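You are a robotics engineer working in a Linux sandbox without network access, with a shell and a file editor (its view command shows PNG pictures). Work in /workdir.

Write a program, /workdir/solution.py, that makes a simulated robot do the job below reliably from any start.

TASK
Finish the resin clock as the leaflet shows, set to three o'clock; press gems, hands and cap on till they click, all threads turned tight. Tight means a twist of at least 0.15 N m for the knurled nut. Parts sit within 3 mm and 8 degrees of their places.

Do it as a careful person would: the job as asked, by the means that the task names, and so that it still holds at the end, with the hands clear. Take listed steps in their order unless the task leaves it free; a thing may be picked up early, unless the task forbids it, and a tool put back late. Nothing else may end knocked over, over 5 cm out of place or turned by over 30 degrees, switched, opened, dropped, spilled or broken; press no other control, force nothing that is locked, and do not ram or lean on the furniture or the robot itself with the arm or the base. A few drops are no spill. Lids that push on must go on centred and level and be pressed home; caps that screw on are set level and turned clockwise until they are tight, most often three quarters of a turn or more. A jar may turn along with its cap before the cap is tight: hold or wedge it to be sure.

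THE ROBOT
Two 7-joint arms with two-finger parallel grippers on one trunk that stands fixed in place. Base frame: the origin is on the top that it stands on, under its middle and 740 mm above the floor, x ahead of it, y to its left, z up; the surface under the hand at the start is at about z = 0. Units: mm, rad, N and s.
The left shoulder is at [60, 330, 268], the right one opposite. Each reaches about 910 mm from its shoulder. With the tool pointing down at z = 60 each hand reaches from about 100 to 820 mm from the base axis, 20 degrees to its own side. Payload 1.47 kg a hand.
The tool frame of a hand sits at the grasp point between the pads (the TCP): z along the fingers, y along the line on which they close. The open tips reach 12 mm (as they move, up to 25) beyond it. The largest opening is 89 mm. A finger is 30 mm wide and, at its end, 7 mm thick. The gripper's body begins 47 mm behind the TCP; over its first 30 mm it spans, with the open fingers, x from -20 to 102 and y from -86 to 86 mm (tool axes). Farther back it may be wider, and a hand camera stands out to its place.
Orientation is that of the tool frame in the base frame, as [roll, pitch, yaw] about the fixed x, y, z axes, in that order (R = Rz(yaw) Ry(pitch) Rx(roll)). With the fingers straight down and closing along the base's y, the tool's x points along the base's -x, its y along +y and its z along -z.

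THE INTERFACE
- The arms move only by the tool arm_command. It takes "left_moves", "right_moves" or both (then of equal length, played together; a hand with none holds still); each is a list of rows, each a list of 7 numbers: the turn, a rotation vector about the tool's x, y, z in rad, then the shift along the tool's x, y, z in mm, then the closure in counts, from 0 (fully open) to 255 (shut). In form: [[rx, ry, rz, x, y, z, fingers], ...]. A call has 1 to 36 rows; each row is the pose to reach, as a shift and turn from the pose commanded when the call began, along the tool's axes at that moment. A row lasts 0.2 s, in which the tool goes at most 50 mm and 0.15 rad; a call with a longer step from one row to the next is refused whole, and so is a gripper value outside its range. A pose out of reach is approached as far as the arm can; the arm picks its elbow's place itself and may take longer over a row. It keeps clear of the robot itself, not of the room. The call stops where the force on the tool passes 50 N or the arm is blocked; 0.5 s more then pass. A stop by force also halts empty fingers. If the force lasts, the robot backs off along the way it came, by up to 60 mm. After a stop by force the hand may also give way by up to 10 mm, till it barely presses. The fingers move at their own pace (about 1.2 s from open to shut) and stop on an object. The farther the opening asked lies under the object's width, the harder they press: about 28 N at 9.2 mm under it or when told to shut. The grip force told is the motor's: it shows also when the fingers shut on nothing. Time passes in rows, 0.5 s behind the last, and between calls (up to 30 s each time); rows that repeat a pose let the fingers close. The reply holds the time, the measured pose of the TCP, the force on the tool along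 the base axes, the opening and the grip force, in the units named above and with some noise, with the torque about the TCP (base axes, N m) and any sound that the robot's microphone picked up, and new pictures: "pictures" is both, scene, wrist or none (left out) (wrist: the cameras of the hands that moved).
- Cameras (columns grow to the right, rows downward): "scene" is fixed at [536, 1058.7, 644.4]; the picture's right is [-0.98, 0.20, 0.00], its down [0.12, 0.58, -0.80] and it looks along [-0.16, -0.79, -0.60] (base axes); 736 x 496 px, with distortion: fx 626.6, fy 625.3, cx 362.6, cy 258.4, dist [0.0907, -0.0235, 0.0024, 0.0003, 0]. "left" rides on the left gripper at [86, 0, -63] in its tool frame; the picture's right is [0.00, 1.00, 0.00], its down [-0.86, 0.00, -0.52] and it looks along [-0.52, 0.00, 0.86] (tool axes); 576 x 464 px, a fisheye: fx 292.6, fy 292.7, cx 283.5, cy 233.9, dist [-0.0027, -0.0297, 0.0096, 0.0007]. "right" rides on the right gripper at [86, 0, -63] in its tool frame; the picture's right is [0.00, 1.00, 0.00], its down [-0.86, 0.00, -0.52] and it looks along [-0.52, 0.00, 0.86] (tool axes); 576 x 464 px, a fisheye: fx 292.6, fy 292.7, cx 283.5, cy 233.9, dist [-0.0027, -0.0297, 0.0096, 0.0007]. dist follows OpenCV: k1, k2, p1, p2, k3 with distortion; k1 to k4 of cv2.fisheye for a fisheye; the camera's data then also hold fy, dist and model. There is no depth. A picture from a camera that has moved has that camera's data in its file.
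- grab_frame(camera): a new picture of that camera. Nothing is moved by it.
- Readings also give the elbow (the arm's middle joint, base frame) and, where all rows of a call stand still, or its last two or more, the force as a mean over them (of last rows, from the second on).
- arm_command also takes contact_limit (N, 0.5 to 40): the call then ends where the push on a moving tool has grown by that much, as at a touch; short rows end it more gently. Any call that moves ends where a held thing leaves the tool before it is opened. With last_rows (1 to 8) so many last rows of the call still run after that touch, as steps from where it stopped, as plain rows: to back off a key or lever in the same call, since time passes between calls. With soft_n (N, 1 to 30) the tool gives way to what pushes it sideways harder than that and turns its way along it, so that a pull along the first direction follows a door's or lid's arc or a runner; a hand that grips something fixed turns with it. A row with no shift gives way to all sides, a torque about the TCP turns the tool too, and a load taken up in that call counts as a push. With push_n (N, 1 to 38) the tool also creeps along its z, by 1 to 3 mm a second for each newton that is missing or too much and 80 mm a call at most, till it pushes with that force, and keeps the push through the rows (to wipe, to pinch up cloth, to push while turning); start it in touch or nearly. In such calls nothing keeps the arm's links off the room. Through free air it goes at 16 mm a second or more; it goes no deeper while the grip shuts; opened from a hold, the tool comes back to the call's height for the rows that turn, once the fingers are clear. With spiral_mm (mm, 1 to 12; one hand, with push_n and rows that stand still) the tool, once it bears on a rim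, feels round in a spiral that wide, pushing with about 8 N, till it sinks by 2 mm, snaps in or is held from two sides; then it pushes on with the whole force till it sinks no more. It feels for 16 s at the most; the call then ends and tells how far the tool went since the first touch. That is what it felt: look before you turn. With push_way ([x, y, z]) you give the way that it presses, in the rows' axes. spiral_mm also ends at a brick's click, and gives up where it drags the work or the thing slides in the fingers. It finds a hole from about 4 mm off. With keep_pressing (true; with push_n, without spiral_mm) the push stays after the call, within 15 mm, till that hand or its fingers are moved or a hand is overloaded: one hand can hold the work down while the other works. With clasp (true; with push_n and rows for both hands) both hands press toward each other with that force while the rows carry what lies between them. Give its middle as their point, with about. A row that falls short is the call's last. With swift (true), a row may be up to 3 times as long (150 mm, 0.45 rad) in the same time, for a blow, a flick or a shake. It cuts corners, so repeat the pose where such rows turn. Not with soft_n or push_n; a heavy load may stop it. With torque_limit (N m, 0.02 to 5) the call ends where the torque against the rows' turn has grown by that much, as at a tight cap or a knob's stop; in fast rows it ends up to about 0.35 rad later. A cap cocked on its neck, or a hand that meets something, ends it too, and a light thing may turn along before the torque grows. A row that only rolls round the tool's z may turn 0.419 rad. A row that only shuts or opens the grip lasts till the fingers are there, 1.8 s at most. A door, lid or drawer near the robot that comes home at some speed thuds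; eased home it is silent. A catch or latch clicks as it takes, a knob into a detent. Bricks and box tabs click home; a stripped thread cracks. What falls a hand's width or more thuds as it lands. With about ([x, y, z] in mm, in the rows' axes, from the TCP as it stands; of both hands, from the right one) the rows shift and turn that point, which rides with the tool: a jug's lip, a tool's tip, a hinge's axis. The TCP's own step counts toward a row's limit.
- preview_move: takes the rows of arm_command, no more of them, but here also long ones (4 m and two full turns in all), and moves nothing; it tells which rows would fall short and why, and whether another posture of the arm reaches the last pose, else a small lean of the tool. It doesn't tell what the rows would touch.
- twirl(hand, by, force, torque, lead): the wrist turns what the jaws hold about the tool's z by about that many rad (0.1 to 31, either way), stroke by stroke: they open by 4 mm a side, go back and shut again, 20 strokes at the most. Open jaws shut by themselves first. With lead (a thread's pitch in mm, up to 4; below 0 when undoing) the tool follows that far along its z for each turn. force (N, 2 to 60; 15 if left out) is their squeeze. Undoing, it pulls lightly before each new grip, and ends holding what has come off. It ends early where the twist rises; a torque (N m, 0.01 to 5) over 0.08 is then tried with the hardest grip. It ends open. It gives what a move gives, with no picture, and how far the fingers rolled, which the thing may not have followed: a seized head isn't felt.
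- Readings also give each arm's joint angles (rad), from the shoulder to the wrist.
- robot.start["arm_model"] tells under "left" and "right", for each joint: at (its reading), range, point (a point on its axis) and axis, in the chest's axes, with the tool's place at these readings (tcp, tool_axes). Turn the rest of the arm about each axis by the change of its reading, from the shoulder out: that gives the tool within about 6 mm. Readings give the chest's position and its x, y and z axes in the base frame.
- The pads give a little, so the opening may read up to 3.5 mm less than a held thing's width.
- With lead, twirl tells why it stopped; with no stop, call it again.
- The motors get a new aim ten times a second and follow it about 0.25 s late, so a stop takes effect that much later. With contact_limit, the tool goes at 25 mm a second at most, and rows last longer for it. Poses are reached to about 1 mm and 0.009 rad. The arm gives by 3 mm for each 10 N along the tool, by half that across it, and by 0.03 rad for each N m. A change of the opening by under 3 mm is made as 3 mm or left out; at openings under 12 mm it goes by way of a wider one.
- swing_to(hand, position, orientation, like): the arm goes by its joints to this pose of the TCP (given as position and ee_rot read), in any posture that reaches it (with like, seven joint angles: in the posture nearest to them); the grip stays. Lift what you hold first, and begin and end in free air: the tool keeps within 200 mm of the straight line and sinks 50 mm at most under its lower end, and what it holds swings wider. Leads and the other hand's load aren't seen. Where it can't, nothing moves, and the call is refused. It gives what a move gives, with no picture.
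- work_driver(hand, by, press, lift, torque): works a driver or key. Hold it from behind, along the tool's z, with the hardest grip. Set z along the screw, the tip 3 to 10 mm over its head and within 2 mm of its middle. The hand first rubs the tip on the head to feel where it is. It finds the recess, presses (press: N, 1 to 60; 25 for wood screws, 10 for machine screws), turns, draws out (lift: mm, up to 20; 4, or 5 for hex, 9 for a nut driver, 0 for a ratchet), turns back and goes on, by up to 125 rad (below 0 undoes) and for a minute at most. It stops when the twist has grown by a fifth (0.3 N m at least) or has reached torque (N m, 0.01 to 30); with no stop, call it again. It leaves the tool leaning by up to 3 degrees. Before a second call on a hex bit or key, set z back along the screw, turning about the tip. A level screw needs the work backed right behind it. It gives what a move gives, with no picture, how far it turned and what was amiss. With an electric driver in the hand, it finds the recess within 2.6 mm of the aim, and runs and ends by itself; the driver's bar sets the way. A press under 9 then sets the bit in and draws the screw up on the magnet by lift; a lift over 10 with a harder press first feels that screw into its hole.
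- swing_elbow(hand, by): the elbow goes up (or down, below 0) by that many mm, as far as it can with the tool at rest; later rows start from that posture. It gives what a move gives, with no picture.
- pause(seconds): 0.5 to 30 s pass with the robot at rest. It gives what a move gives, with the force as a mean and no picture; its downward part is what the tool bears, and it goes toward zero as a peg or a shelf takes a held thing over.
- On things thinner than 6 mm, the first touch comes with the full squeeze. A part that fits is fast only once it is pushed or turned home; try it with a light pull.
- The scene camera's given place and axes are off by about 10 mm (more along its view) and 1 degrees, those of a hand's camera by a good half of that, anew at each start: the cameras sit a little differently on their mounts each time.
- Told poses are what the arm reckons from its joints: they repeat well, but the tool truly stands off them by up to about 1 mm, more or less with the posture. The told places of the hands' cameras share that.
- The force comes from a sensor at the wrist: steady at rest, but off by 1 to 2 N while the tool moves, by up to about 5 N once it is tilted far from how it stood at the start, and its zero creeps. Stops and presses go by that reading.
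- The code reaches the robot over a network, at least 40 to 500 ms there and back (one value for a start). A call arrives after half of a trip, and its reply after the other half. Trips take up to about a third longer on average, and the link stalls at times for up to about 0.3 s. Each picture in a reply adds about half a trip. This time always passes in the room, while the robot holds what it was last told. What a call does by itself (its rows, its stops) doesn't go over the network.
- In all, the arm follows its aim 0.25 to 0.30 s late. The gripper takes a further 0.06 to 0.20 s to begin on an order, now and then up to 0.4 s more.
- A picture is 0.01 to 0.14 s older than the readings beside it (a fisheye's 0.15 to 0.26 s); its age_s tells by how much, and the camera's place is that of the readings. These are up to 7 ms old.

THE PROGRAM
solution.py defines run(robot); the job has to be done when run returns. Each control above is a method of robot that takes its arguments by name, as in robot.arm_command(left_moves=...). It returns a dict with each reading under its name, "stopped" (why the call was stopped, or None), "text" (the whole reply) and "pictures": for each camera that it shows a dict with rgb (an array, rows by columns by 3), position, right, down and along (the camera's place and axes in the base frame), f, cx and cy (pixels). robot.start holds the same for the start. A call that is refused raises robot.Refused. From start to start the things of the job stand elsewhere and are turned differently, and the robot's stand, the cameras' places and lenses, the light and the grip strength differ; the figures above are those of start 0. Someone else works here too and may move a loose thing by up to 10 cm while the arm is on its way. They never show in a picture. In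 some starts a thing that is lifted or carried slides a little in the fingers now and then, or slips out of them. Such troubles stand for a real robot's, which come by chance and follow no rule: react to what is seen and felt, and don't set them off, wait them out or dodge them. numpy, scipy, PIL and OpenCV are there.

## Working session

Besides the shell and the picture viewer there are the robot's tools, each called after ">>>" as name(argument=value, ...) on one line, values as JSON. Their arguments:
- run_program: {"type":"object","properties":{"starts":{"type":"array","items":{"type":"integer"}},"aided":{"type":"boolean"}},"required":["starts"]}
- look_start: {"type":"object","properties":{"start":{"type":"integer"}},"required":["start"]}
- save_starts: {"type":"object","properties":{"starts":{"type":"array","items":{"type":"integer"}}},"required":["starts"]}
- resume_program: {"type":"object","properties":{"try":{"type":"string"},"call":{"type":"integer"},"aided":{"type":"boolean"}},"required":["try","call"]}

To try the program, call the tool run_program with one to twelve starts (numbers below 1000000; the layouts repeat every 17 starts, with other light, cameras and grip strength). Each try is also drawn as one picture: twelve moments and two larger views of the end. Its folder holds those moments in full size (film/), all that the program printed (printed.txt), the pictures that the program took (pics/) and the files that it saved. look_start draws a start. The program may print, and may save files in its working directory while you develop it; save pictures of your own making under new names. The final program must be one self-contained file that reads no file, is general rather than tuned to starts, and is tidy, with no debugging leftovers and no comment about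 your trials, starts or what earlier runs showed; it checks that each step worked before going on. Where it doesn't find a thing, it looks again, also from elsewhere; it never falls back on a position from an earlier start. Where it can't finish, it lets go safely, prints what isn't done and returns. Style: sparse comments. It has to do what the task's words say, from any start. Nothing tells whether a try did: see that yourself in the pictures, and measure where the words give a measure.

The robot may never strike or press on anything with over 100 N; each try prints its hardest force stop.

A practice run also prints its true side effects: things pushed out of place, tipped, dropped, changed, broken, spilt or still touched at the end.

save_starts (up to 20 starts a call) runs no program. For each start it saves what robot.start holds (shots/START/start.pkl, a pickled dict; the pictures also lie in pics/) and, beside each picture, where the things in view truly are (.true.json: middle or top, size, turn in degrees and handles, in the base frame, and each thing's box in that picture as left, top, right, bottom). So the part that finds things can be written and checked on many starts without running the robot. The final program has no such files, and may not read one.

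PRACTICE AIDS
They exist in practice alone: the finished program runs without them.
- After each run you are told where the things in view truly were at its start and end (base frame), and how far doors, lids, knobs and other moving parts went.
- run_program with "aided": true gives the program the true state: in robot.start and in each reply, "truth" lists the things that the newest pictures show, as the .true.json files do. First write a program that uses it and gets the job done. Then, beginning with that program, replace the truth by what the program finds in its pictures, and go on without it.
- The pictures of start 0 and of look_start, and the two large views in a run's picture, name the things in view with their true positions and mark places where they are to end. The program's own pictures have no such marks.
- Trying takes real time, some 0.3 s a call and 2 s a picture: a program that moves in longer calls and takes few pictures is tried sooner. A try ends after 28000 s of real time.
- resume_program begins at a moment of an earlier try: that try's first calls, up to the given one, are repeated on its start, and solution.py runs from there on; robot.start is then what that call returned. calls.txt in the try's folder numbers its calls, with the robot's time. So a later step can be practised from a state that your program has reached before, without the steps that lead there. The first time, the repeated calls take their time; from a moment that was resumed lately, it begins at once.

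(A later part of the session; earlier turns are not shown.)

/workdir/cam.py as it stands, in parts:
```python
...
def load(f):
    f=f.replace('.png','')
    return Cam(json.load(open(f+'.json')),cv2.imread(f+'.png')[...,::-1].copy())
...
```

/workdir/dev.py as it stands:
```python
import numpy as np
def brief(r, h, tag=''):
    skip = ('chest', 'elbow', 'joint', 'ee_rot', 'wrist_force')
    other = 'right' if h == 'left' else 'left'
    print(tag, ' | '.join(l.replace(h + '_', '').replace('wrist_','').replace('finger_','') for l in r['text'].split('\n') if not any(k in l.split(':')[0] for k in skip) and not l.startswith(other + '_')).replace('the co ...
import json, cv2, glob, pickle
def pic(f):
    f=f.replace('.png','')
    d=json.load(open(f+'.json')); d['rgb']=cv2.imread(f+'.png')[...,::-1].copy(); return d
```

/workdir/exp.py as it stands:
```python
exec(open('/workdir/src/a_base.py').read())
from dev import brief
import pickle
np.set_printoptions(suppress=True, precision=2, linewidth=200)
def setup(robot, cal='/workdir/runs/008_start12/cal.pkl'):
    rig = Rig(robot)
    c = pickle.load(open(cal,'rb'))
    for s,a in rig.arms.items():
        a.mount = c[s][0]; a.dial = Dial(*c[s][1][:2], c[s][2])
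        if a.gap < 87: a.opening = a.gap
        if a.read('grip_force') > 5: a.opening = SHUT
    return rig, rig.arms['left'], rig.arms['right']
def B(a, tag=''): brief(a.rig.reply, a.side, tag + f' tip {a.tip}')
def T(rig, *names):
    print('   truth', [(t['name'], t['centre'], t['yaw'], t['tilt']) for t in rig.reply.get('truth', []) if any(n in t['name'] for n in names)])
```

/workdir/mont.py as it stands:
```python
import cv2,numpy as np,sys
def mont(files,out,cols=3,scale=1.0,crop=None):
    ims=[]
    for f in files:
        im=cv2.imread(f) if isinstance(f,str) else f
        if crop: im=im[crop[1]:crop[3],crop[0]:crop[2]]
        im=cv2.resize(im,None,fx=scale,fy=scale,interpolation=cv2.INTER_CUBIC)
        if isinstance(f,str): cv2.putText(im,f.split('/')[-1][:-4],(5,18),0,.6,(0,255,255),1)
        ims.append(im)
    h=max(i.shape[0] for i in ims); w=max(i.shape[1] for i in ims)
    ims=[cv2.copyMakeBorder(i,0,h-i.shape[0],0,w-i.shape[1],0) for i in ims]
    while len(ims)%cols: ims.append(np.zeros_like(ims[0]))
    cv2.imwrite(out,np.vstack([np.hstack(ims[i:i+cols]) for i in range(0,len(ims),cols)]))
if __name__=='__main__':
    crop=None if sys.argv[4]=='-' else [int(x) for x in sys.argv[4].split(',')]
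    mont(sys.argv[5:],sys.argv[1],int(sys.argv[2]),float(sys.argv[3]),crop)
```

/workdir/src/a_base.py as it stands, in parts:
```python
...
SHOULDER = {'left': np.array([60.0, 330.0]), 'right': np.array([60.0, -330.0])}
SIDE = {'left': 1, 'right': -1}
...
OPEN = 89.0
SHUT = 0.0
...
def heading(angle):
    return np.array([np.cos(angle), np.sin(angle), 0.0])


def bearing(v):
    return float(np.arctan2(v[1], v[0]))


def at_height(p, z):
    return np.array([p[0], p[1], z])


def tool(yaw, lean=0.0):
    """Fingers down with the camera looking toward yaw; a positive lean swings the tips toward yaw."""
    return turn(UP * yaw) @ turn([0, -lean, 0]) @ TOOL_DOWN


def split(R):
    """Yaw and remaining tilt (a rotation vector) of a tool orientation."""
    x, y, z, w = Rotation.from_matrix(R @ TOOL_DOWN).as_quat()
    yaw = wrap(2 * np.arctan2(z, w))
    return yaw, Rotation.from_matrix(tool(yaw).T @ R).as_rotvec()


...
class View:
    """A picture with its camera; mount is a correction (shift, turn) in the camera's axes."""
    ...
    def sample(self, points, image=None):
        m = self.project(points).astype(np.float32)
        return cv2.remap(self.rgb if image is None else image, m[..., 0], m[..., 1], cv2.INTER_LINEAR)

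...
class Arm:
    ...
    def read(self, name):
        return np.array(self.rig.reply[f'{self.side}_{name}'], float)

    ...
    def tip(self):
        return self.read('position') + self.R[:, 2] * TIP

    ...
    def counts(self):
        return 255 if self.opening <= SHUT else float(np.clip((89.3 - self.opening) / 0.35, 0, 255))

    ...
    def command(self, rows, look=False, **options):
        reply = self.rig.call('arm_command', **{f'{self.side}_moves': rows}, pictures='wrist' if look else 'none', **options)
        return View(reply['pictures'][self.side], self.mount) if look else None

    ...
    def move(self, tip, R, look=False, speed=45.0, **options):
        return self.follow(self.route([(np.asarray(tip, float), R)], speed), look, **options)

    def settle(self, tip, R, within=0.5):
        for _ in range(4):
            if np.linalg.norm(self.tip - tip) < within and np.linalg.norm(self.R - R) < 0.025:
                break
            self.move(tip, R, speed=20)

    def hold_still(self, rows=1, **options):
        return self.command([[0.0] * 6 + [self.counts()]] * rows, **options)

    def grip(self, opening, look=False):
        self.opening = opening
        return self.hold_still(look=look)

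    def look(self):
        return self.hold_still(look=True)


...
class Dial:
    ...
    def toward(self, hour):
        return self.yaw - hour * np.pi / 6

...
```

>>> resume_program(try="010_start12", call=74, aided=true)

```text
start 12: the program ran to its end; ended at 320 s after 30 calls; force stops 0; side effects: clock nut is still touched; picture: runs/012_start12/film.png
truly, at the start (base frame, mm): pink rosette middle [477.0, -366.0, 4.0], turned 74.0 degrees; red gem middle [136.0, -163.0, 11.0], turned -23.0 degrees; red gem middle [284.0, 53.0, 11.0], turned -152.0 degrees; black gem middle [234.0, -403.0, 11.0], turned 77.0 degrees; orange gem middle [186.0, 80.0, 11.0], turned -149.0 degrees; black gem middle [268.0, 156.0, 11.0], turned 146.0 degrees; green gem middle [373.0, -458.0, 11.0], turned 15.0 degrees; green gem middle [366.0, 3.0, 11.0], turned 134.0 degrees; black gem middle [177.0, -320.0, 11.0], turned 7.0 degrees; purple gem middle [243.0, 83.0, 11.0], turned 133.0 degrees; purple gem middle [251.0, 15.0, 11.0], turned -2.0 degrees; black gem middle [315.0, -18.0, 11.0], turned -26.0 degrees; knurled nut middle [530.0, -298.0, 5.0], turned 158.0 degrees; hour hand middle [651.0, -342.0, 5.0], turned -19.0 degrees; minute hand middle [324.0, -553.0, 5.0], turned -121.0 degrees; spindle cap middle [549.0, -410.0, 7.0], turned -123.0 degrees
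truly, at the end (base frame, mm): pink rosette middle [376.0, -219.0, 36.0], turned 88.0 degrees; red gem middle [136.0, -163.0, 11.0], turned -23.0 degrees; red gem middle [284.0, 53.0, 11.0], turned -152.0 degrees; black gem middle [234.0, -403.0, 11.0], turned 77.0 degrees; orange gem middle [186.0, 80.0, 11.0], turned -149.0 degrees; orange gem middle [27.0, -90.0, 11.0], turned 42.0 degrees; black gem middle [268.0, 156.0, 11.0], turned 146.0 degrees; green gem middle [373.0, -458.0, 11.0], turned 15.0 degrees; green gem middle [366.0, 3.0, 11.0], turned 134.0 degrees; black gem middle [177.0, -320.0, 11.0], turned 7.0 degrees; purple gem middle [243.0, 83.0, 11.0], turned 133.0 degrees; purple gem middle [251.0, 15.0, 11.0], turned -2.0 degrees; black gem middle [315.0, -18.0, 11.0], turned -26.0 degrees; knurled nut middle [375.0, -219.0, 44.0], turned 149.0 degrees; hour hand middle [651.0, -342.0, 5.0], turned -19.0 degrees; minute hand middle [324.0, -553.0, 5.0], turned -121.0 degrees
 67.6] | mean force: [-0.18, 0.09, 0.82] | torque: [0.01, -0.01, 0.0] | gap: 34.3 | grip_force: 0.1 | fingers rolled: 5.707 | strokes: 4
   truth [('pink rosette', [376.0, -220.0, 36.0], 89.0, 0), ('knurled nut', [375.0, -219.0, 45.0], -169.0, 0), ('minute hand', [324.0, -553.0, 5.0], -121.0, 0)]
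 tip [ 375.52 -218.96   42.6 ] t: 287.2 | position: [375.4, -218.9, 67.6] | mean force: [-0.19, 0.07, 0.91] | torque: [0.03, -0.02, -0.01] | gap: 22.4 | grip_force: 28.1
0 166.2 [-0.05 -0.01  0.02] [-0.1  0.3  0.9] -172.0 [375.0, -219.0, 45.0] 89.0 
1 163.6 [-0.02  0.04 -0.01] [0.3 0.1 1. ] -175.0 [375.0, -219.0, 45.0] 89.0 
2 160.6 [-0.02  0.01  0.02] [ 0.  -0.1  1.1] -178.0 [375.0, -219.0, 45.0] 89.0 
3 157.9 [0.03 0.01 0.  ] [ 0.  -0.3  0.8] 180.0 [375.0, -219.0, 45.0] 88.0 
4 155.1 [ 0.01 -0.01  0.03] [-0.2 -0.1  0.7] 177.0 [375.0, -219.0, 45.0] 88.0 
5 152.2 [-0.04  0.   -0.01] [0.  0.1 0.6] 174.0 [375.0, -219.0, 45.0] 88.0 
6 149.3 [-0.08 -0.01  0.06] [-0.3  0.1  0.8] 171.0 [375.0, -219.0, 45.0] 88.0 
7 146.5 [-0.03  0.01 -0.05] [ 0.  -0.1  0.9] 168.0 [375.0, -219.0, 44.0] 88.0 
8 143.5 [-0.01 -0.03  0.11] [-0.3  0.   1.2] 166.0 [375.0, -219.0, 44.0] 88.0 
9 140.8 [-0.01 -0.03  0.17] [-0.3 -0.2  0.7] 163.0 [375.0, -219.0, 44.0] 88.0 
10 138.1 [ 0.04 -0.05  0.21] [-0.4  0.   0.7] 161.0 [375.0, -219.0, 44.0] 88.0 
11 135.5 [ 0.03 -0.02  0.14] [0.  0.9 0.6] 159.0 [375.0, -219.0, 44.0] 88.0 
12 132.7 [-0.02 -0.04  0.21] [-0.8 -0.6  1.2] 157.0 [375.0, -219.0, 44.0] 88.0 
13 129.8 [0.02 0.04 0.33] [ 0.1 -0.3  0.8] 154.0 [375.0, -219.0, 44.0] 88.0 
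14 127.1 [-0.03  0.15  0.36] [-0.2 -0.7  1.8] 152.0 [375.0, -219.0, 44.0] 88.0 
15 124.1 [0.02 0.   0.38] [0.3 0.  0.7] 150.0 [375.0, -219.0, 44.0] 88.0 
16 121.3 [-0.01  0.1   0.29] [-0.4 -0.7  0.8] 150.0 [375.0, -219.0, 44.0] 88.0 
17 118.1 [ 0.03 -0.06  0.29] [0.8 0.3 0.6] 149.0 [375.0, -219.0, 44.0] 88.0 
18 115.6 [-0.06  0.08  0.29] [-0.7  0.3  1.2] 149.0 [375.0, -219.0, 44.0] 88.0 
19 112.6 [-0.09  0.05  0.25] [-1.2  0.3  1.5] 149.0 [375.0, -219.0, 44.0] 88.0 
20 109.6 [0.   0.   0.21] [-0.4 -0.5  1. ] 149.0 [375.0, -219.0, 44.0] 88.0 
21 106.5 [-0.02  0.06  0.22] [ 0.3 -0.3  0.9] 149.0 [375.0, -219.0, 44.0] 88.0 
22 103.7 [-0.08  0.14  0.16] [-0.3 -0.2  1.5] 149.0 [375.0, -219.0, 44.0] 88.0 
23 100.9 [ 0.06 -0.1   0.06] [1.1 3.4 0.7] 149.0 [375.0, -219.0, 44.0] 88.0 
24 97.8 [0.   0.02 0.12] [0.7 2.1 0.8] 149.0 [375.0, -219.0, 44.0] 88.0 
25 94.9 [-0.05  0.05  0.09] [1.1 0.5 1.1] 149.0 [375.0, -219.0, 44.0] 88.0
```

```bash
cd /workdir; head -3 runs/012_start12/printed.txt | cut -c1-300
```

```text
twirl tip [ 375.52 -218.96   42.6 ] t: 285.0 | position: [375.4, -218.9, 67.6] | mean force: [-0.18, 0.09, 0.82] | torque: [0.01, -0.01, 0.0] | gap: 34.3 | grip_force: 0.1 | fingers rolled: 5.707 | strokes: 4
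   truth [('pink rosette', [376.0, -220.0, 36.0], 89.0, 0), ('knurled nut', [375.0, -219.0, 45.0], -169.0, 0), ('minute hand', [324.0, -553.0, 5.0], -121.0, 0)]
 tip [ 375.52 -218.96   42.6 ] t: 287.2 | position: [375.4, -218.9, 67.6] | mean force: [-0.19, 0.07, 0.91] | torque: [0.03, -0.02, -0.01] | gap: 22.4 | grip_force: 28.1
```

```bash
cd /workdir; cat > solution.py <<'E'
import sys; sys.path.insert(0, '/workdir')
exec(open('/workdir/exp.py').read())
def run(robot):
    rig, L, R = setup(robot)
    R.move(at_height(R.tip, 110), R.R); R.opening = OPEN
    for p in ([651, -342], [549, -410], [324, -553]):
        p = at_height(p, 0); az = bearing(p[:2] - SHOULDER['right']) + np.pi
        R.move(at_height(p, 110), tool(az))
        R.move(at_height(p, 50) + 15 * heading(az), tool(az), look=True)
        R.move(at_height(p, 30) - 25 * heading(az), tool(az, 0.0), look=True)
        R.move(at_height(p, 50), tool(az + 1.5), look=True)
        R.move(at_height(p, 50), tool(az - 1.5), look=True)
        R.move(at_height(p, 110), tool(az))
E
```

```text
(no output)
```

>>> resume_program(try="010_start12", call=76, aided=true)

```text
start 12: the program ran to its end; ended at 350 s after 22 calls; force stops 0; side effects: none; picture: runs/013_start12/film.png
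truly, at the start (base frame, mm): pink rosette middle [477.0, -366.0, 4.0], turned 74.0 degrees; red gem middle [136.0, -163.0, 11.0], turned -23.0 degrees; red gem middle [284.0, 53.0, 11.0], turned -152.0 degrees; black gem middle [234.0, -403.0, 11.0], turned 77.0 degrees; orange gem middle [186.0, 80.0, 11.0], turned -149.0 degrees; black gem middle [268.0, 156.0, 11.0], turned 146.0 degrees; green gem middle [373.0, -458.0, 11.0], turned 15.0 degrees; green gem middle [366.0, 3.0, 11.0], turned 134.0 degrees; black gem middle [177.0, -320.0, 11.0], turned 7.0 degrees; purple gem middle [243.0, 83.0, 11.0], turned 133.0 degrees; purple gem middle [251.0, 15.0, 11.0], turned -2.0 degrees; black gem middle [315.0, -18.0, 11.0], turned -26.0 degrees; knurled nut middle [530.0, -298.0, 5.0], turned 158.0 degrees; hour hand middle [651.0, -342.0, 5.0], turned -19.0 degrees; minute hand middle [324.0, -553.0, 5.0], turned -121.0 degrees; spindle cap middle [549.0, -410.0, 7.0], turned -123.0 degrees
truly, at the end (base frame, mm): pink rosette middle [376.0, -219.0, 36.0], turned 84.0 degrees; red gem middle [136.0, -163.0, 11.0], turned -23.0 degrees; red gem middle [284.0, 53.0, 11.0], turned -152.0 degrees; black gem middle [234.0, -403.0, 11.0], turned 77.0 degrees; orange gem middle [186.0, 80.0, 11.0], turned -149.0 degrees; orange gem middle [27.0, -90.0, 11.0], turned 42.0 degrees; black gem middle [268.0, 156.0, 11.0], turned 146.0 degrees; green gem middle [373.0, -458.0, 11.0], turned 15.0 degrees; green gem middle [366.0, 3.0, 11.0], turned 134.0 degrees; black gem middle [177.0, -320.0, 11.0], turned 7.0 degrees; purple gem middle [243.0, 83.0, 11.0], turned 133.0 degrees; purple gem middle [251.0, 15.0, 11.0], turned -2.0 degrees; black gem middle [315.0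, -18.0, 11.0], turned -26.0 degrees; knurled nut middle [375.0, -219.0, 44.0], turned 158.0 degrees; hour hand middle [651.0, -342.0, 5.0], turned -19.0 degrees; minute hand middle [324.0, -553.0, 5.0], turned -121.0 degrees
```

```bash
cd /workdir; cat > t2.py <<'E'
exec(open('exp.py').read())
from dev import pic
import glob
from mont import mont
cal=pickle.load(open('runs/008_start12/cal.pkl','rb'))
fs=sorted(glob.glob('runs/013_start12/pics/*right.png'))[-12:]
ims=[]
for i,f in enumerate(fs):
    v=View(pic(f),cal['right'][0])
    c,yaw,half=[((651,-342),-19,50),((549,-410),0,25),((324,-553),-31,50)][i//4]
    s=np.linspace(-half,half,420); a,b=np.meshgrid(s,-s)
    pts=at_height(c,2)+a[...,None]*heading(np.radians(yaw))+b[...,None]*heading(np.radians(yaw+90))
    im=v.sample(pts)[...,::-1].copy(); im=np.uint8(255*(im/255)**.7)
    for g in range(-half,half+1,10 if half>30 else 5):
        x=int((g+half)/2/half*419); cv2.line(im,(x,0),(x,8),(0,255,255)); cv2.line(im,(0,x),(8,x),(0,255,255))
    ims.append(im)
mont(ims,'v/a.png',4)
E
python3 t2.py
```

```text
(no output)
```

View /workdir/v/a.png

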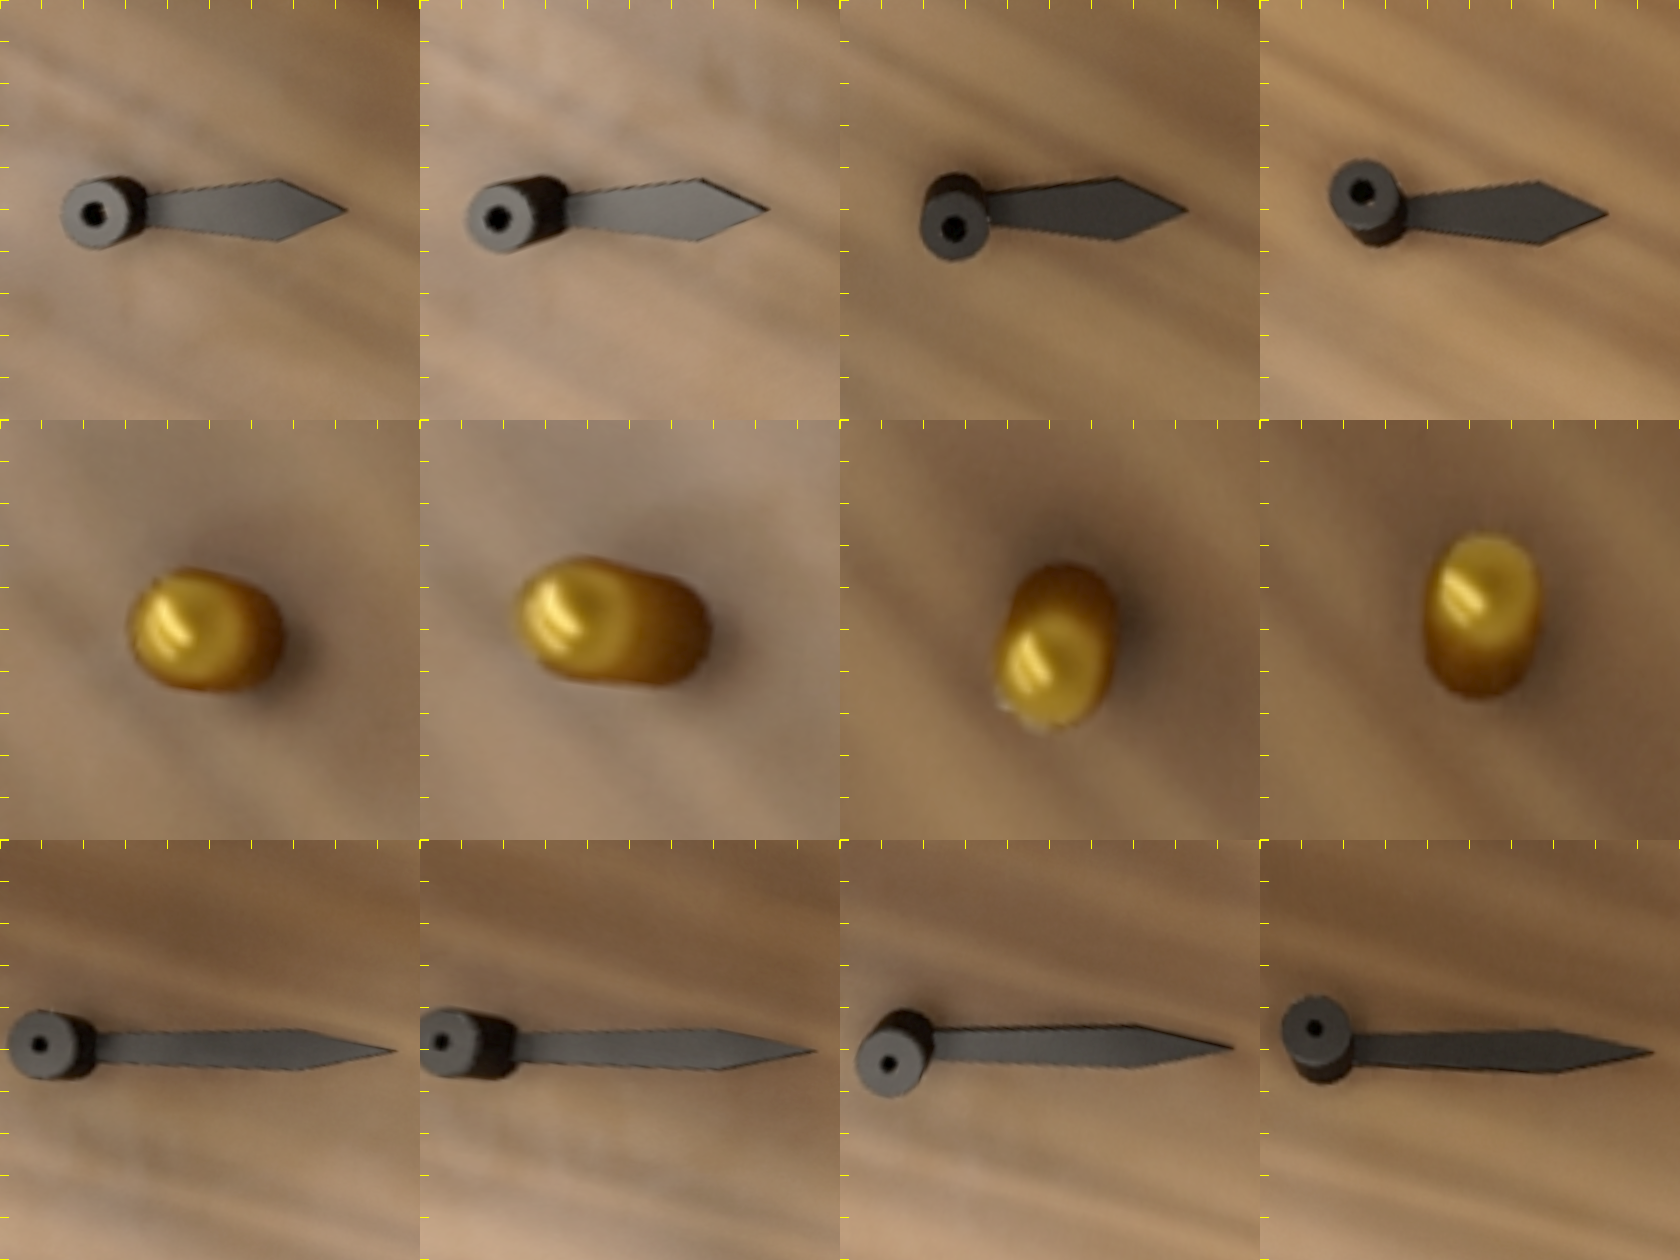

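```bash
cd /workdir; cat > solution.py <<'E'
import sys; sys.path.insert(0, '/workdir')
exec(open('/workdir/exp.py').read())
def run(robot):
    rig, L, R = setup(robot)
    d = R.dial
    R.move(at_height(R.tip, 110), R.R)
    for name, p, yaw, goal, gz in (('hour', [628.3, -334.2], -19, d.toward(3) + np.pi, 2), ('minute', [293.1, -534.5], -31, d.toward(12) + np.pi, 2), ('cap', [549, -410], -31, d.toward(12) + np.pi, 2.5)):
        p = at_height(p, 0); yaw = np.radians(yaw) + np.pi
        R.opening = 34
        R.move(at_height(p, 110), tool(yaw))
        R.move(at_height(p, 20), tool(yaw)); R.settle(at_height(p, 20), tool(yaw))
        R.move(at_height(p, gz), tool(yaw), contact_limit=6)
        R.grip(SHUT); B(R, name + ' shut')
        R.move(at_height(p, 110), tool(yaw), look=True)
        R.move(at_height(d.centre, 110), tool(goal))
        R.move(at_height(d.centre, 84), tool(goal)); R.settle(at_height(d.centre, 84), tool(goal), 0.3); R.look()
        R.move(at_height(d.centre, 45), tool(goal), contact_limit=3, look=True); B(R, 'touch'); T(rig, name)
        R.hold_still(8, push_n=8, spiral_mm=3, look=True); B(R, 'spiral 8'); T(rig, name)
        R.hold_still(10, push_n=15); B(R, 'push 15')
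        R.hold_still(10, push_n=25, look=True); B(R, 'push 25'); T(rig, name)
        R.grip(34); B(R, 'open')
        R.move(at_height(d.centre, 120), tool(goal), look=True); T(rig, name)
E
```

```text
(no output)
```

>>> resume_program(try="010_start12", call=76, aided=true)

```text
start 12: the program ran to its end; ended at 398 s after 63 calls; force stops 0; side effects: none; picture: runs/014_start12/film.png
truly, at the start (base frame, mm): pink rosette middle [477.0, -366.0, 4.0], turned 74.0 degrees; red gem middle [136.0, -163.0, 11.0], turned -23.0 degrees; red gem middle [284.0, 53.0, 11.0], turned -152.0 degrees; black gem middle [234.0, -403.0, 11.0], turned 77.0 degrees; orange gem middle [186.0, 80.0, 11.0], turned -149.0 degrees; black gem middle [268.0, 156.0, 11.0], turned 146.0 degrees; green gem middle [373.0, -458.0, 11.0], turned 15.0 degrees; green gem middle [366.0, 3.0, 11.0], turned 134.0 degrees; black gem middle [177.0, -320.0, 11.0], turned 7.0 degrees; purple gem middle [243.0, 83.0, 11.0], turned 133.0 degrees; purple gem middle [251.0, 15.0, 11.0], turned -2.0 degrees; black gem middle [315.0, -18.0, 11.0], turned -26.0 degrees; knurled nut middle [530.0, -298.0, 5.0], turned 158.0 degrees; hour hand middle [651.0, -342.0, 5.0], turned -19.0 degrees; minute hand middle [324.0, -553.0, 5.0], turned -121.0 degrees; spindle cap middle [549.0, -410.0, 7.0], turned -123.0 degrees
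truly, at the end (base frame, mm): pink rosette middle [376.0, -220.0, 36.0], turned 84.0 degrees; red gem middle [136.0, -163.0, 11.0], turned -23.0 degrees; red gem middle [284.0, 53.0, 11.0], turned -152.0 degrees; black gem middle [234.0, -403.0, 11.0], turned 77.0 degrees; orange gem middle [186.0, 80.0, 11.0], turned -149.0 degrees; orange gem middle [27.0, -90.0, 11.0], turned 42.0 degrees; black gem middle [268.0, 156.0, 11.0], turned 146.0 degrees; green gem middle [373.0, -458.0, 11.0], turned 15.0 degrees; green gem middle [366.0, 3.0, 11.0], turned 134.0 degrees; black gem middle [177.0, -320.0, 11.0], turned 7.0 degrees; purple gem middle [243.0, 83.0, 11.0], turned 133.0 degrees; purple gem middle [251.0, 15.0, 11.0], turned -2.0 degrees; black gem middle [315.0, -18.0, 11.0], turned -26.0 degrees; knurled nut middle [375.0, -219.0, 44.0], turned 157.0 degrees; hour hand middle [391.0, -237.0, 56.0], turned -47.0 degrees; minute hand middle [401.0, -195.0, 65.0], turned -47.0 degrees
 | grip_force: 28.3 | stopped in row 1 (right hand): touch; 
   truth [('minute hand', [401.0, -193.0, 78.0], -45.0, 1)]
spiral 8 tip [ 375.56 -219.71   63.8 ] t: 351.7 | position: [375.6, -219.9, 88.8] | mean force: [-1.59, -0.36, 5.21] | torque: [0.02, 0.04, 0.0] | gap: 16.0 | grip_force: 28.1 | the right tool went since the first touch: [0.1, -1.0, -12.2] | stopped in row 8 (right hand): it sank and bears again, or is held from two sides; the commanded pose is now the measured one
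   truth [('minute hand', [401.0, -194.0, 65.0], -45.0, 2)]
push 15 tip [ 375.91 -219.53   63.4 ] t: 354.3 | position: [375.9, -219.7, 88.4] | mean force: [-6.38, -2.28, 14.29] | torque: [0.04, 0.14, 0.0] | gap: 16.0 | grip_force: 27.9
push 25 tip [ 377.13 -218.18   59.9 ] t: 356.9 | position: [377.1, -218.4, 84.9] | mean force: [-9.36, -1.93, 23.1] | torque: [-0.02, 0.19, -0.01] | gap: 16.0 | grip_force: 28.1
   truth [('minute hand', [401.0, -194.0, 66.0], -45.0, 0)]
open tip [ 376.95 -218.25   60.1 ] t: 359.1 | position: [377.0, -218.4, 85.1] | mean force: [-0.06, -0.09, 0.87] | torque: [0.0, 0.0, 0.0] | gap: 34.0 | grip_force: 0.1
   truth [('minute hand', [401.0, -194.0, 63.0], -45.0, 5)]
cap shut tip [ 549.44 -410.43    1.3 ] t: 369.9 | position: [549.4, -410.4, 26.3] | mean force: [-0.07, 0.03, 1.08] | torque: [-0.03, -0.02, -0.01] | gap: 13.9 | grip_force: 27.9
touch tip [ 375.93 -218.29   75.4 ] t: 380.9 | position: [375.9, -218.3, 100.4] | torque: [0.03, -0.02, -0.01] | gap: 13.9 | grip_force: 28.3 | stopped in row 1 (right hand): touch; 
   truth []
spiral 8 tip [ 375.59 -219.58   72.7 ] t: 388.6 | position: [375.5, -219.8, 97.7] | mean force: [-2.1, -0.99, 8.52] | torque: [0.02, -0.03, -0.01] | gap: 13.9 | grip_force: 28.2 | the right tool went since the first touch: [-0.4, -1.4, 0.1] | stopped in row 8 (right hand): it sank and bears again, or is held from two sides; the commanded pose is now the measured one
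   truth []
push 15 tip [ 375.82 -219.28   72.4 ] t: 391.3 | position: [375.8, -219.5, 97.4] | mean force: [-6.87, -1.45, 14.54] | torque: [-0.03, 0.11, -0.01] | gap: 13.9 | grip_force: 28.2
push 25 tip [ 376.59 -218.91   70.8 ] t: 393.9 | position: [376.5, -219.2, 95.8] | mean force: [-10.52, -1.39, 23.86] | torque: [0.01, 0.2, -0.01] | gap: 13.9 | grip_force: 28.1
   truth []
open tip [ 376.46 -219.04   71.2 ] t: 396.2 | position: [376.4, -219.3, 96.2] | mean force: [-0.36, -0.08, 1.21] | torque: [0.02, -0.02, 0.0] | gap: 34.0 | grip_force: 0.1
   truth []
```

```bash
cd /workdir; cut -c1-420 runs/014_start12/printed.txt; python3 mont.py v/a.png 6 1.5 190,150,380,400 $(ls runs/014_start12/pics/*right.png | tail -18)
```

```text
hour shut tip [ 628.53 -333.91    2.3 ] t: 302.6 | position: [628.5, -334.0, 27.3] | mean force: [0.01, 0.07, 0.61] | torque: [0.0, 0.02, 0.0] | gap: 16.0 | grip_force: 28.6
touch tip [ 375.18 -218.55   53.2 ] t: 313.3 | position: [375.2, -218.7, 78.2] | torque: [0.02, 0.03, 0.0] | gap: 16.0 | grip_force: 27.7 | heard: snap | stopped in row 1 (right hand): touch; 
   truth [('hour hand', [391.0, -237.0, 56.0], -47.0, 0)]
spiral 8 tip [ 374.34 -218.16   53.01] t: 320.7 | position: [373.8, -218.1, 78.0] | mean force: [-0.87, -0.11, 8.56] | torque: [-0.02, 0.06, 0.0] | gap: 16.0 | grip_force: 27.7 | the right tool went since the first touch: [-1.3, 0.5, -0.1] | stopped in row 8 (right hand): it sank and bears again, or is held from two sides; the commanded pose is now the measured one
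   truth [('hour hand', [391.0, -237.0, 56.0], -47.0, 0)]
push 15 tip [ 375.06 -218.02   53.11] t: 323.3 | position: [374.5, -217.9, 78.1] | mean force: [-5.17, -1.64, 14.03] | torque: [-0.08, 0.17, -0.01] | gap: 16.0 | grip_force: 28.5
push 25 tip [ 375.36 -218.39   50.81] t: 325.9 | position: [374.8, -218.2, 75.8] | mean force: [-9.09, -3.13, 23.6] | torque: [-0.16, 0.25, 0.0] | gap: 16.0 | grip_force: 28.0
   truth [('hour hand', [392.0, -236.0, 55.0], -47.0, 0)]
open tip [ 375.06 -218.49   50.71] t: 327.6 | position: [374.5, -218.3, 75.7] | mean force: [0.11, 0.09, 1.06] | torque: [-0.02, 0.06, 0.0] | gap: 34.0 | grip_force: 0.1
   truth [('hour hand', [391.0, -236.0, 56.0], -47.0, 0)]
minute shut tip [ 293.08 -534.8     2.3 ] t: 338.2 | position: [293.0, -534.8, 27.3] | mean force: [-0.28, 0.09, 0.92] | torque: [-0.01, -0.03, 0.0] | gap: 16.0 | grip_force: 28.0
touch tip [ 375.34 -218.5    76.6 ] t: 349.0 | position: [375.3, -218.6, 101.6] | torque: [0.0, 0.01, -0.01] | gap: 16.0 | grip_force: 28.3 | stopped in row 1 (right hand): touch; 
   truth [('minute hand', [401.0, -193.0, 78.0], -45.0, 1)]
spiral 8 tip [ 375.56 -219.71   63.8 ] t: 351.7 | position: [375.6, -219.9, 88.8] | mean force: [-1.59, -0.36, 5.21] | torque: [0.02, 0.04, 0.0] | gap: 16.0 | grip_force: 28.1 | the right tool went since the first touch: [0.1, -1.0, -12.2] | stopped in row 8 (right hand): it sank and bears again, or is held from two sides; the commanded pose is now the measured one
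   truth [('minute hand', [401.0, -194.0, 65.0], -45.0, 2)]
push 15 tip [ 375.91 -219.53   63.4 ] t: 354.3 | position: [375.9, -219.7, 88.4] | mean force: [-6.38, -2.28, 14.29] | torque: [0.04, 0.14, 0.0] | gap: 16.0 | grip_force: 27.9
push 25 tip [ 377.13 -218.18   59.9 ] t: 356.9 | position: [377.1, -218.4, 84.9] | mean force: [-9.36, -1.93, 23.1] | torque: [-0.02, 0.19, -0.01] | gap: 16.0 | grip_force: 28.1
   truth [('minute hand', [401.0, -194.0, 66.0], -45.0, 0)]
open tip [ 376.95 -218.25   60.1 ] t: 359.1 | position: [377.0, -218.4, 85.1] | mean force: [-0.06, -0.09, 0.87] | torque: [0.0, 0.0, 0.0] | gap: 34.0 | grip_force: 0.1
   truth [('minute hand', [401.0, -194.0, 63.0], -45.0, 5)]
cap shut tip [ 549.44 -410.43    1.3 ] t: 369.9 | position: [549.4, -410.4, 26.3] | mean force: [-0.07, 0.03, 1.08] | torque: [-0.03, -0.02, -0.01] | gap: 13.9 | grip_force: 27.9
touch tip [ 375.93 -218.29   75.4 ] t: 380.9 | position: [375.9, -218.3, 100.4] | torque: [0.03, -0.02, -0.01] | gap: 13.9 | grip_force: 28.3 | stopped in row 1 (right hand): touch; 
   truth []
spiral 8 tip [ 375.59 -219.58   72.7 ] t: 388.6 | position: [375.5, -219.8, 97.7] | mean force: [-2.1, -0.99, 8.52] | torque: [0.02, -0.03, -0.01] | gap: 13.9 | grip_force: 28.2 | the right tool went since the first touch: [-0.4, -1.4, 0.1] | stopped in row 8 (right hand): it sank and bears again, or is held from two sides; the commanded pose is now the measured one
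   truth []
push 15 tip [ 375.82 -219.28   72.4 ] t: 391.3 | position: [375.8, -219.5, 97.4] | mean force: [-6.87, -1.45, 14.54] | torque: [-0.03, 0.11, -0.01] | gap: 13.9 | grip_force: 28.2
push 25 tip [ 376.59 -218.91   70.8 ] t: 393.9 | position: [376.5, -219.2, 95.8] | mean force: [-10.52, -1.39, 23.86] | torque: [0.01, 0.2, -0.01] | gap: 13.9 | grip_force: 28.1
   truth []
open tip [ 376.46 -219.04   71.2 ] t: 396.2 | position: [376.4, -219.3, 96.2] | mean force: [-0.36, -0.08, 1.21] | torque: [0.02, -0.02, 0.0] | gap: 34.0 | grip_force: 0.1
   truth []
```

View /workdir/v/a.png

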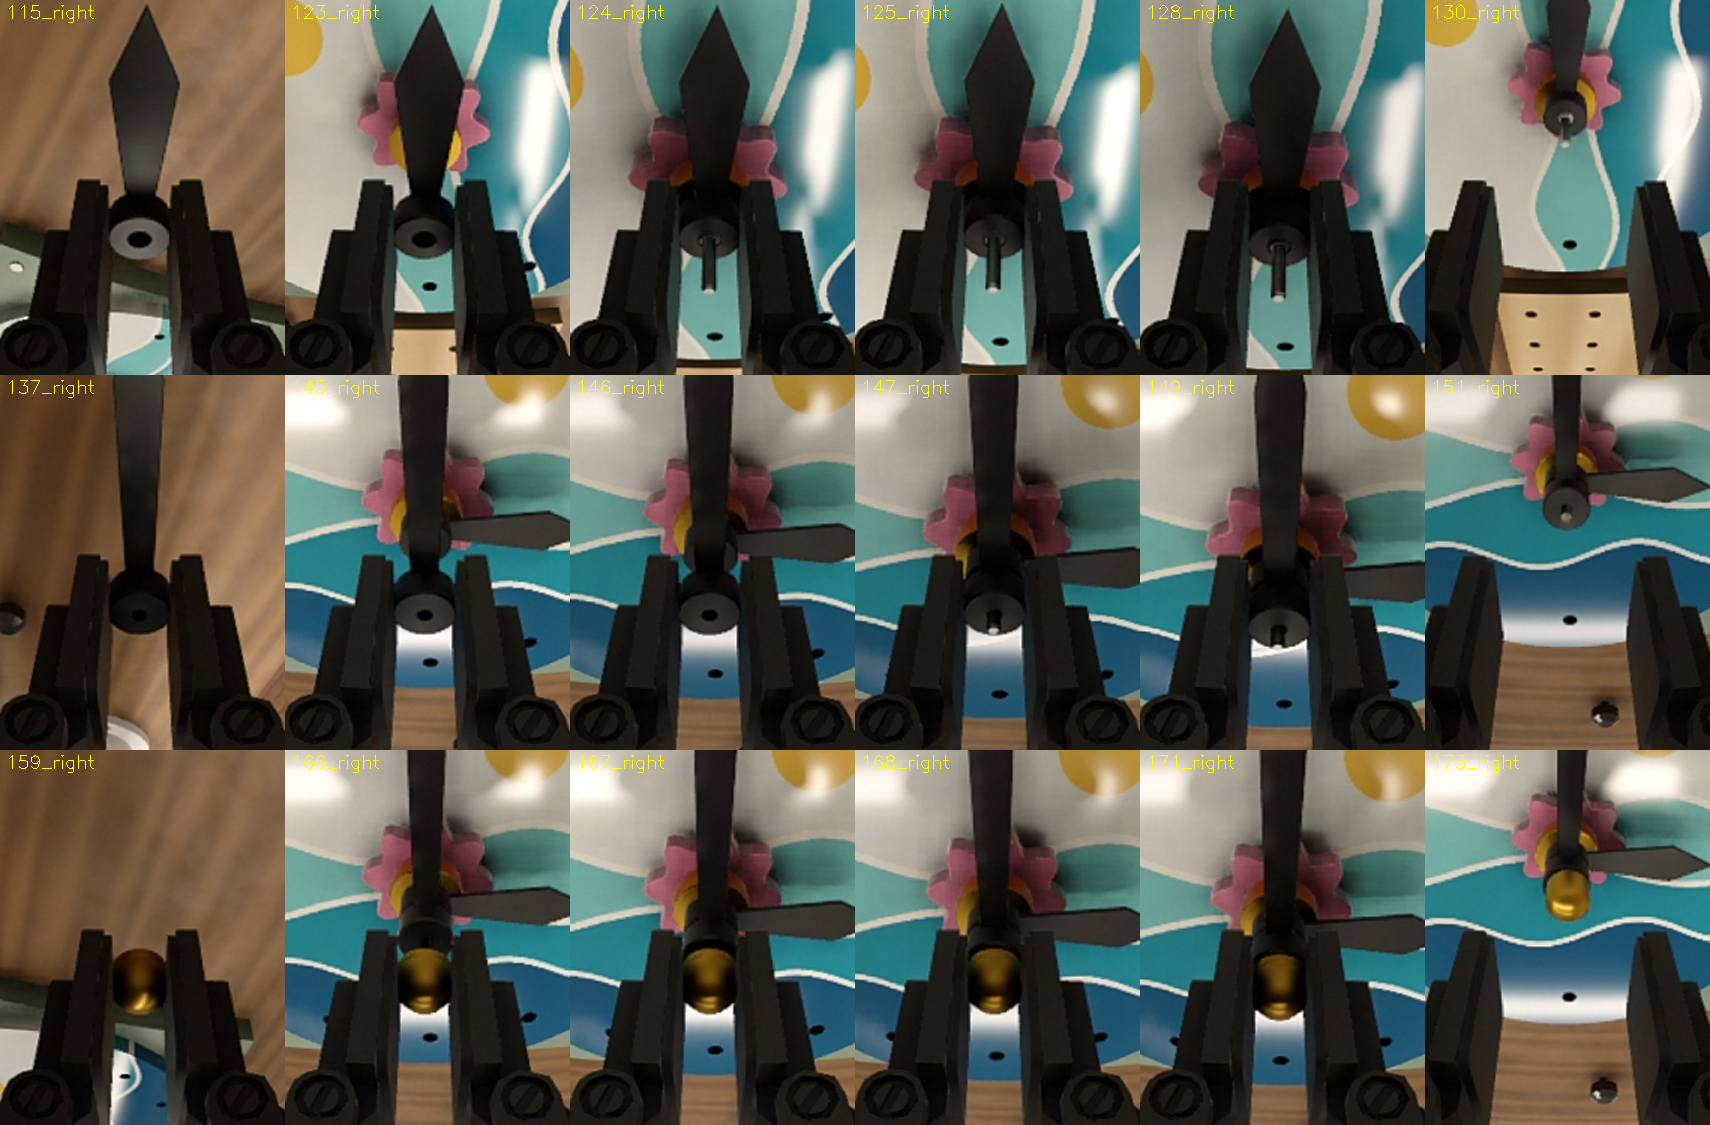

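```bash
cd /workdir; cat >> exp.py <<'E'
def trace(rig):
    oc = rig.call
    def call(name, **a):
        r = oc(name, **a)
        for h in SIDE:
            if h + '_moves' in a or a.get('hand') == h:
                arm = rig.arms[h]
                o = {k: v for k, v in a.items() if k not in ('left_moves', 'right_moves', 'pictures', 'hand')}
                extra = [l[:70] for l in r['text'].split('\n') if l.startswith(('heard', 'stopped')) or 'reach' in l or 'went since' in l]
                print(f"{r['t']:.0f}", h[0], o or '', arm.tip.round(1), 'F', arm.read('wrist_force'), 'g', arm.gap, *extra)
        return r
    rig.call = call
E
grep -n "" runs/014_start12/calls.txt | sed -n '100,122p' | tr '\n' ';'; sed -n 1,3p runs/014_start12/calls.txt
```

```text
100:100 332.1 s arm_command;101:101 333.9 s arm_command;102:102 334.7 s arm_command;103:103 335.5 s arm_command;104:104 336.8 s arm_command;105:105 338.2 s arm_command;106:106 339.8 s arm_command;107:107 342.8 s arm_command;108:108 343.7 s arm_command;109:109 344.5 s arm_command;110:110 345.3 s arm_command;111:111 346.1 s arm_command;112:112 346.9 s arm_command;113:113 347.7 s arm_command;114:114 349.0 s arm_command;115:115 351.7 s arm_command;116:116 354.3 s arm_command;117:117 356.9 s arm_command;118:118 359.1 s arm_command;119:119 360.6 s arm_command;120:120 364.2 s arm_command;121:121 365.4 s arm_command;122:122 366.2 s arm_command;1 1.2 s arm_command
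2 3.0 s arm_command
3 3.9 s arm_command
```

```bash
cd /workdir; cat > solution.py <<'E'
import sys; sys.path.insert(0, '/workdir')
exec(open('/workdir/exp.py').read())
def run(robot):
    rig, L, R = setup(robot); trace(rig)
    d = R.dial; Rm = R.R
    R.move(at_height(R.tip, 45), Rm, contact_limit=3)
    R.hold_still(8, push_n=8, spiral_mm=3, look=True); T(rig, 'minute')
    for k in range(4):
        R.command([[0, 0, 0, 0, 0, 1.5, 255]] * 2, look=True); T(rig, 'minute', 'hour')
    R.grip(34)
    R.move(at_height(d.centre, 100), Rm, look=True); T(rig, 'minute', 'hour')
    R.grip(5.5)
    R.settle(at_height(d.centre, 80), Rm, 0.4)
    R.move(at_height(d.centre, 60), Rm, contact_limit=2, speed=2)
    for k in range(8):
        R.command([[0, 0, 0, 0, 0, 1.5, R.counts()]] * 2)
        if 'snap' in rig.reply['text'] or R.read('wrist_force')[2] > 38: break
    R.move(at_height(d.centre, 100), Rm, look=True); T(rig, 'minute', 'hour')
E
```

```text
(no output)
```

>>> resume_program(try="014_start12", call=113, aided=true)

```text
start 12: the program ran to its end; ended at 375 s after 20 calls; force stops 0; side effects: clock dial is still touched; picture: runs/015_start12/film.png
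truly, at the start (base frame, mm): pink rosette middle [477.0, -366.0, 4.0], turned 74.0 degrees; red gem middle [136.0, -163.0, 11.0], turned -23.0 degrees; red gem middle [284.0, 53.0, 11.0], turned -152.0 degrees; black gem middle [234.0, -403.0, 11.0], turned 77.0 degrees; orange gem middle [186.0, 80.0, 11.0], turned -149.0 degrees; black gem middle [268.0, 156.0, 11.0], turned 146.0 degrees; green gem middle [373.0, -458.0, 11.0], turned 15.0 degrees; green gem middle [366.0, 3.0, 11.0], turned 134.0 degrees; black gem middle [177.0, -320.0, 11.0], turned 7.0 degrees; purple gem middle [243.0, 83.0, 11.0], turned 133.0 degrees; purple gem middle [251.0, 15.0, 11.0], turned -2.0 degrees; black gem middle [315.0, -18.0, 11.0], turned -26.0 degrees; knurled nut middle [530.0, -298.0, 5.0], turned 158.0 degrees; hour hand middle [651.0, -342.0, 5.0], turned -19.0 degrees; minute hand middle [324.0, -553.0, 5.0], turned -121.0 degrees; spindle cap middle [549.0, -410.0, 7.0], turned -123.0 degrees
truly, at the end (base frame, mm): pink rosette middle [376.0, -219.0, 59.0], turned 83.0 degrees; red gem middle [136.0, -163.0, 11.0], turned -23.0 degrees; red gem middle [284.0, 53.0, 11.0], turned -152.0 degrees; black gem middle [234.0, -403.0, 11.0], turned 77.0 degrees; orange gem middle [186.0, 80.0, 11.0], turned -149.0 degrees; orange gem middle [27.0, -90.0, 11.0], turned 42.0 degrees; black gem middle [268.0, 156.0, 11.0], turned 146.0 degrees; green gem middle [373.0, -458.0, 11.0], turned 15.0 degrees; green gem middle [366.0, 3.0, 11.0], turned 134.0 degrees; black gem middle [177.0, -320.0, 11.0], turned 7.0 degrees; purple gem middle [243.0, 83.0, 11.0], turned 133.0 degrees; purple gem middle [251.0, 15.0, 11.0], turned -2.0 degrees; black gem middle [315.0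, -18.0, 11.0], turned -26.0 degrees; knurled nut middle [375.0, -219.0, 67.0], turned 156.0 degrees; hour hand middle [390.0, -238.0, 78.0], turned -48.0 degrees; minute hand middle [400.0, -196.0, 90.0], turned -47.0 degrees
350 r {'contact_limit': 3} [ 375.2 -218.7   63.9] F [0.1 0.  1.9] g 16.0 stopped in row 1 (right hand): the force on the tool changed by as muc
355 r {'push_n': 8, 'spiral_mm': 3} [ 375.3 -220.1   63.9] F [0.3 0.8 1.7] g 16.0 the right tool went since the first touch: [-0.6, -1.4, 0.1] stopped in row 8 (right hand): it sank and bears again, or is held fro
   truth [('minute hand', [400.0, -194.0, 66.0], -45.0, 0)]
356 r  [ 375.5 -220.    63.8] F [-0.5  0.1  3.7] g 16.0
   truth [('hour hand', [391.0, -237.0, 56.0], -47.0, 0), ('minute hand', [400.0, -194.0, 66.0], -45.0, 0)]
357 r  [ 375.7 -219.8   63.8] F [-3.  -0.4  8.7] g 16.0
   truth [('hour hand', [391.0, -237.0, 56.0], -47.0, 0), ('minute hand', [401.0, -194.0, 66.0], -45.0, 0)]
358 r  [ 375.8 -219.7   63.7] F [-4.6 -0.9 11.6] g 16.0
   truth [('hour hand', [391.0, -237.0, 56.0], -47.0, 0), ('minute hand', [401.0, -194.0, 66.0], -45.0, 0)]
359 r  [ 375.7 -219.6   63.7] F [-7.1 -1.8 16.7] g 16.0
   truth [('hour hand', [391.0, -237.0, 56.0], -47.0, 0), ('minute hand', [401.0, -194.0, 66.0], -45.0, 0)]
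361 r  [ 375.6 -219.8   63.7] F [ 0.  -0.2  1. ] g 34.0
362 r  [ 375.6 -218.4   94.1] F [0.1 0.1 1. ] g 34.0
   truth [('hour hand', [391.0, -237.0, 56.0], -47.0, 0), ('minute hand', [400.0, -194.0, 63.0], -45.0, 5)]
363 r  [ 375.7 -218.4   94.1] F [0.  0.1 1. ] g 6.1
364 r  [ 375.4 -219.5   79.9] F [-0.2 -0.3  0.9] g 6.1
365 r  [ 376.1 -218.5   79.9] F [-0.1 -0.2  0.8] g 6.1
366 r  [ 376.1 -219.5   80. ] F [-0.1 -0.4  0.9] g 6.1
366 r  [ 376.3 -218.2   79.8] F [ 0.  -0.1  0.9] g 6.1
368 r {'contact_limit': 2} [ 375.5 -218.3   71.1] F [-0.2  0.4  1.7] g 6.1 stopped in row 7 (right hand): the force on the tool changed by as muc
369 r  [ 375.8 -218.3   71.1] F [0.2 0.1 3.4] g 6.1
370 r  [ 376.  -218.2   71. ] F [-2.6 -1.   8.8] g 6.1
371 r  [ 376.  -218.2   70.9] F [-4.1 -1.2 11.7] g 6.1
372 r  [ 376.1 -218.2   70.8] F [-6.3 -2.3 16.6] g 6.5
374 r  [ 377.  -218.    70.3] F [-5.7  0.1 17.9] g 3.1 heard: snap
375 r  [ 374.6 -219.3   93.1] F [ 0.   0.1 -5.5] g 3.1
   truth [('hour hand', [390.0, -238.0, 78.0], -48.0, 4), ('minute hand', [399.0, -196.0, 90.0], -47.0, 4)]
```

```bash
cd /workdir; cut -c1-420 runs/015_start12/printed.txt | head -16
```

```text
350 r {'contact_limit': 3} [ 375.2 -218.7   63.9] F [0.1 0.  1.9] g 16.0 stopped in row 1 (right hand): the force on the tool changed by as muc
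355 r {'push_n': 8, 'spiral_mm': 3} [ 375.3 -220.1   63.9] F [0.3 0.8 1.7] g 16.0 the right tool went since the first touch: [-0.6, -1.4, 0.1] stopped in row 8 (right hand): it sank and bears again, or is held fro
   truth [('minute hand', [400.0, -194.0, 66.0], -45.0, 0)]
356 r  [ 375.5 -220.    63.8] F [-0.5  0.1  3.7] g 16.0
   truth [('hour hand', [391.0, -237.0, 56.0], -47.0, 0), ('minute hand', [400.0, -194.0, 66.0], -45.0, 0)]
357 r  [ 375.7 -219.8   63.8] F [-3.  -0.4  8.7] g 16.0
   truth [('hour hand', [391.0, -237.0, 56.0], -47.0, 0), ('minute hand', [401.0, -194.0, 66.0], -45.0, 0)]
358 r  [ 375.8 -219.7   63.7] F [-4.6 -0.9 11.6] g 16.0
   truth [('hour hand', [391.0, -237.0, 56.0], -47.0, 0), ('minute hand', [401.0, -194.0, 66.0], -45.0, 0)]
359 r  [ 375.7 -219.6   63.7] F [-7.1 -1.8 16.7] g 16.0
   truth [('hour hand', [391.0, -237.0, 56.0], -47.0, 0), ('minute hand', [401.0, -194.0, 66.0], -45.0, 0)]
361 r  [ 375.6 -219.8   63.7] F [ 0.  -0.2  1. ] g 34.0
362 r  [ 375.6 -218.4   94.1] F [0.1 0.1 1. ] g 34.0
   truth [('hour hand', [391.0, -237.0, 56.0], -47.0, 0), ('minute hand', [400.0, -194.0, 63.0], -45.0, 5)]
363 r  [ 375.7 -218.4   94.1] F [0.  0.1 1. ] g 6.1
364 r  [ 375.4 -219.5   79.9] F [-0.2 -0.3  0.9] g 6.1
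```

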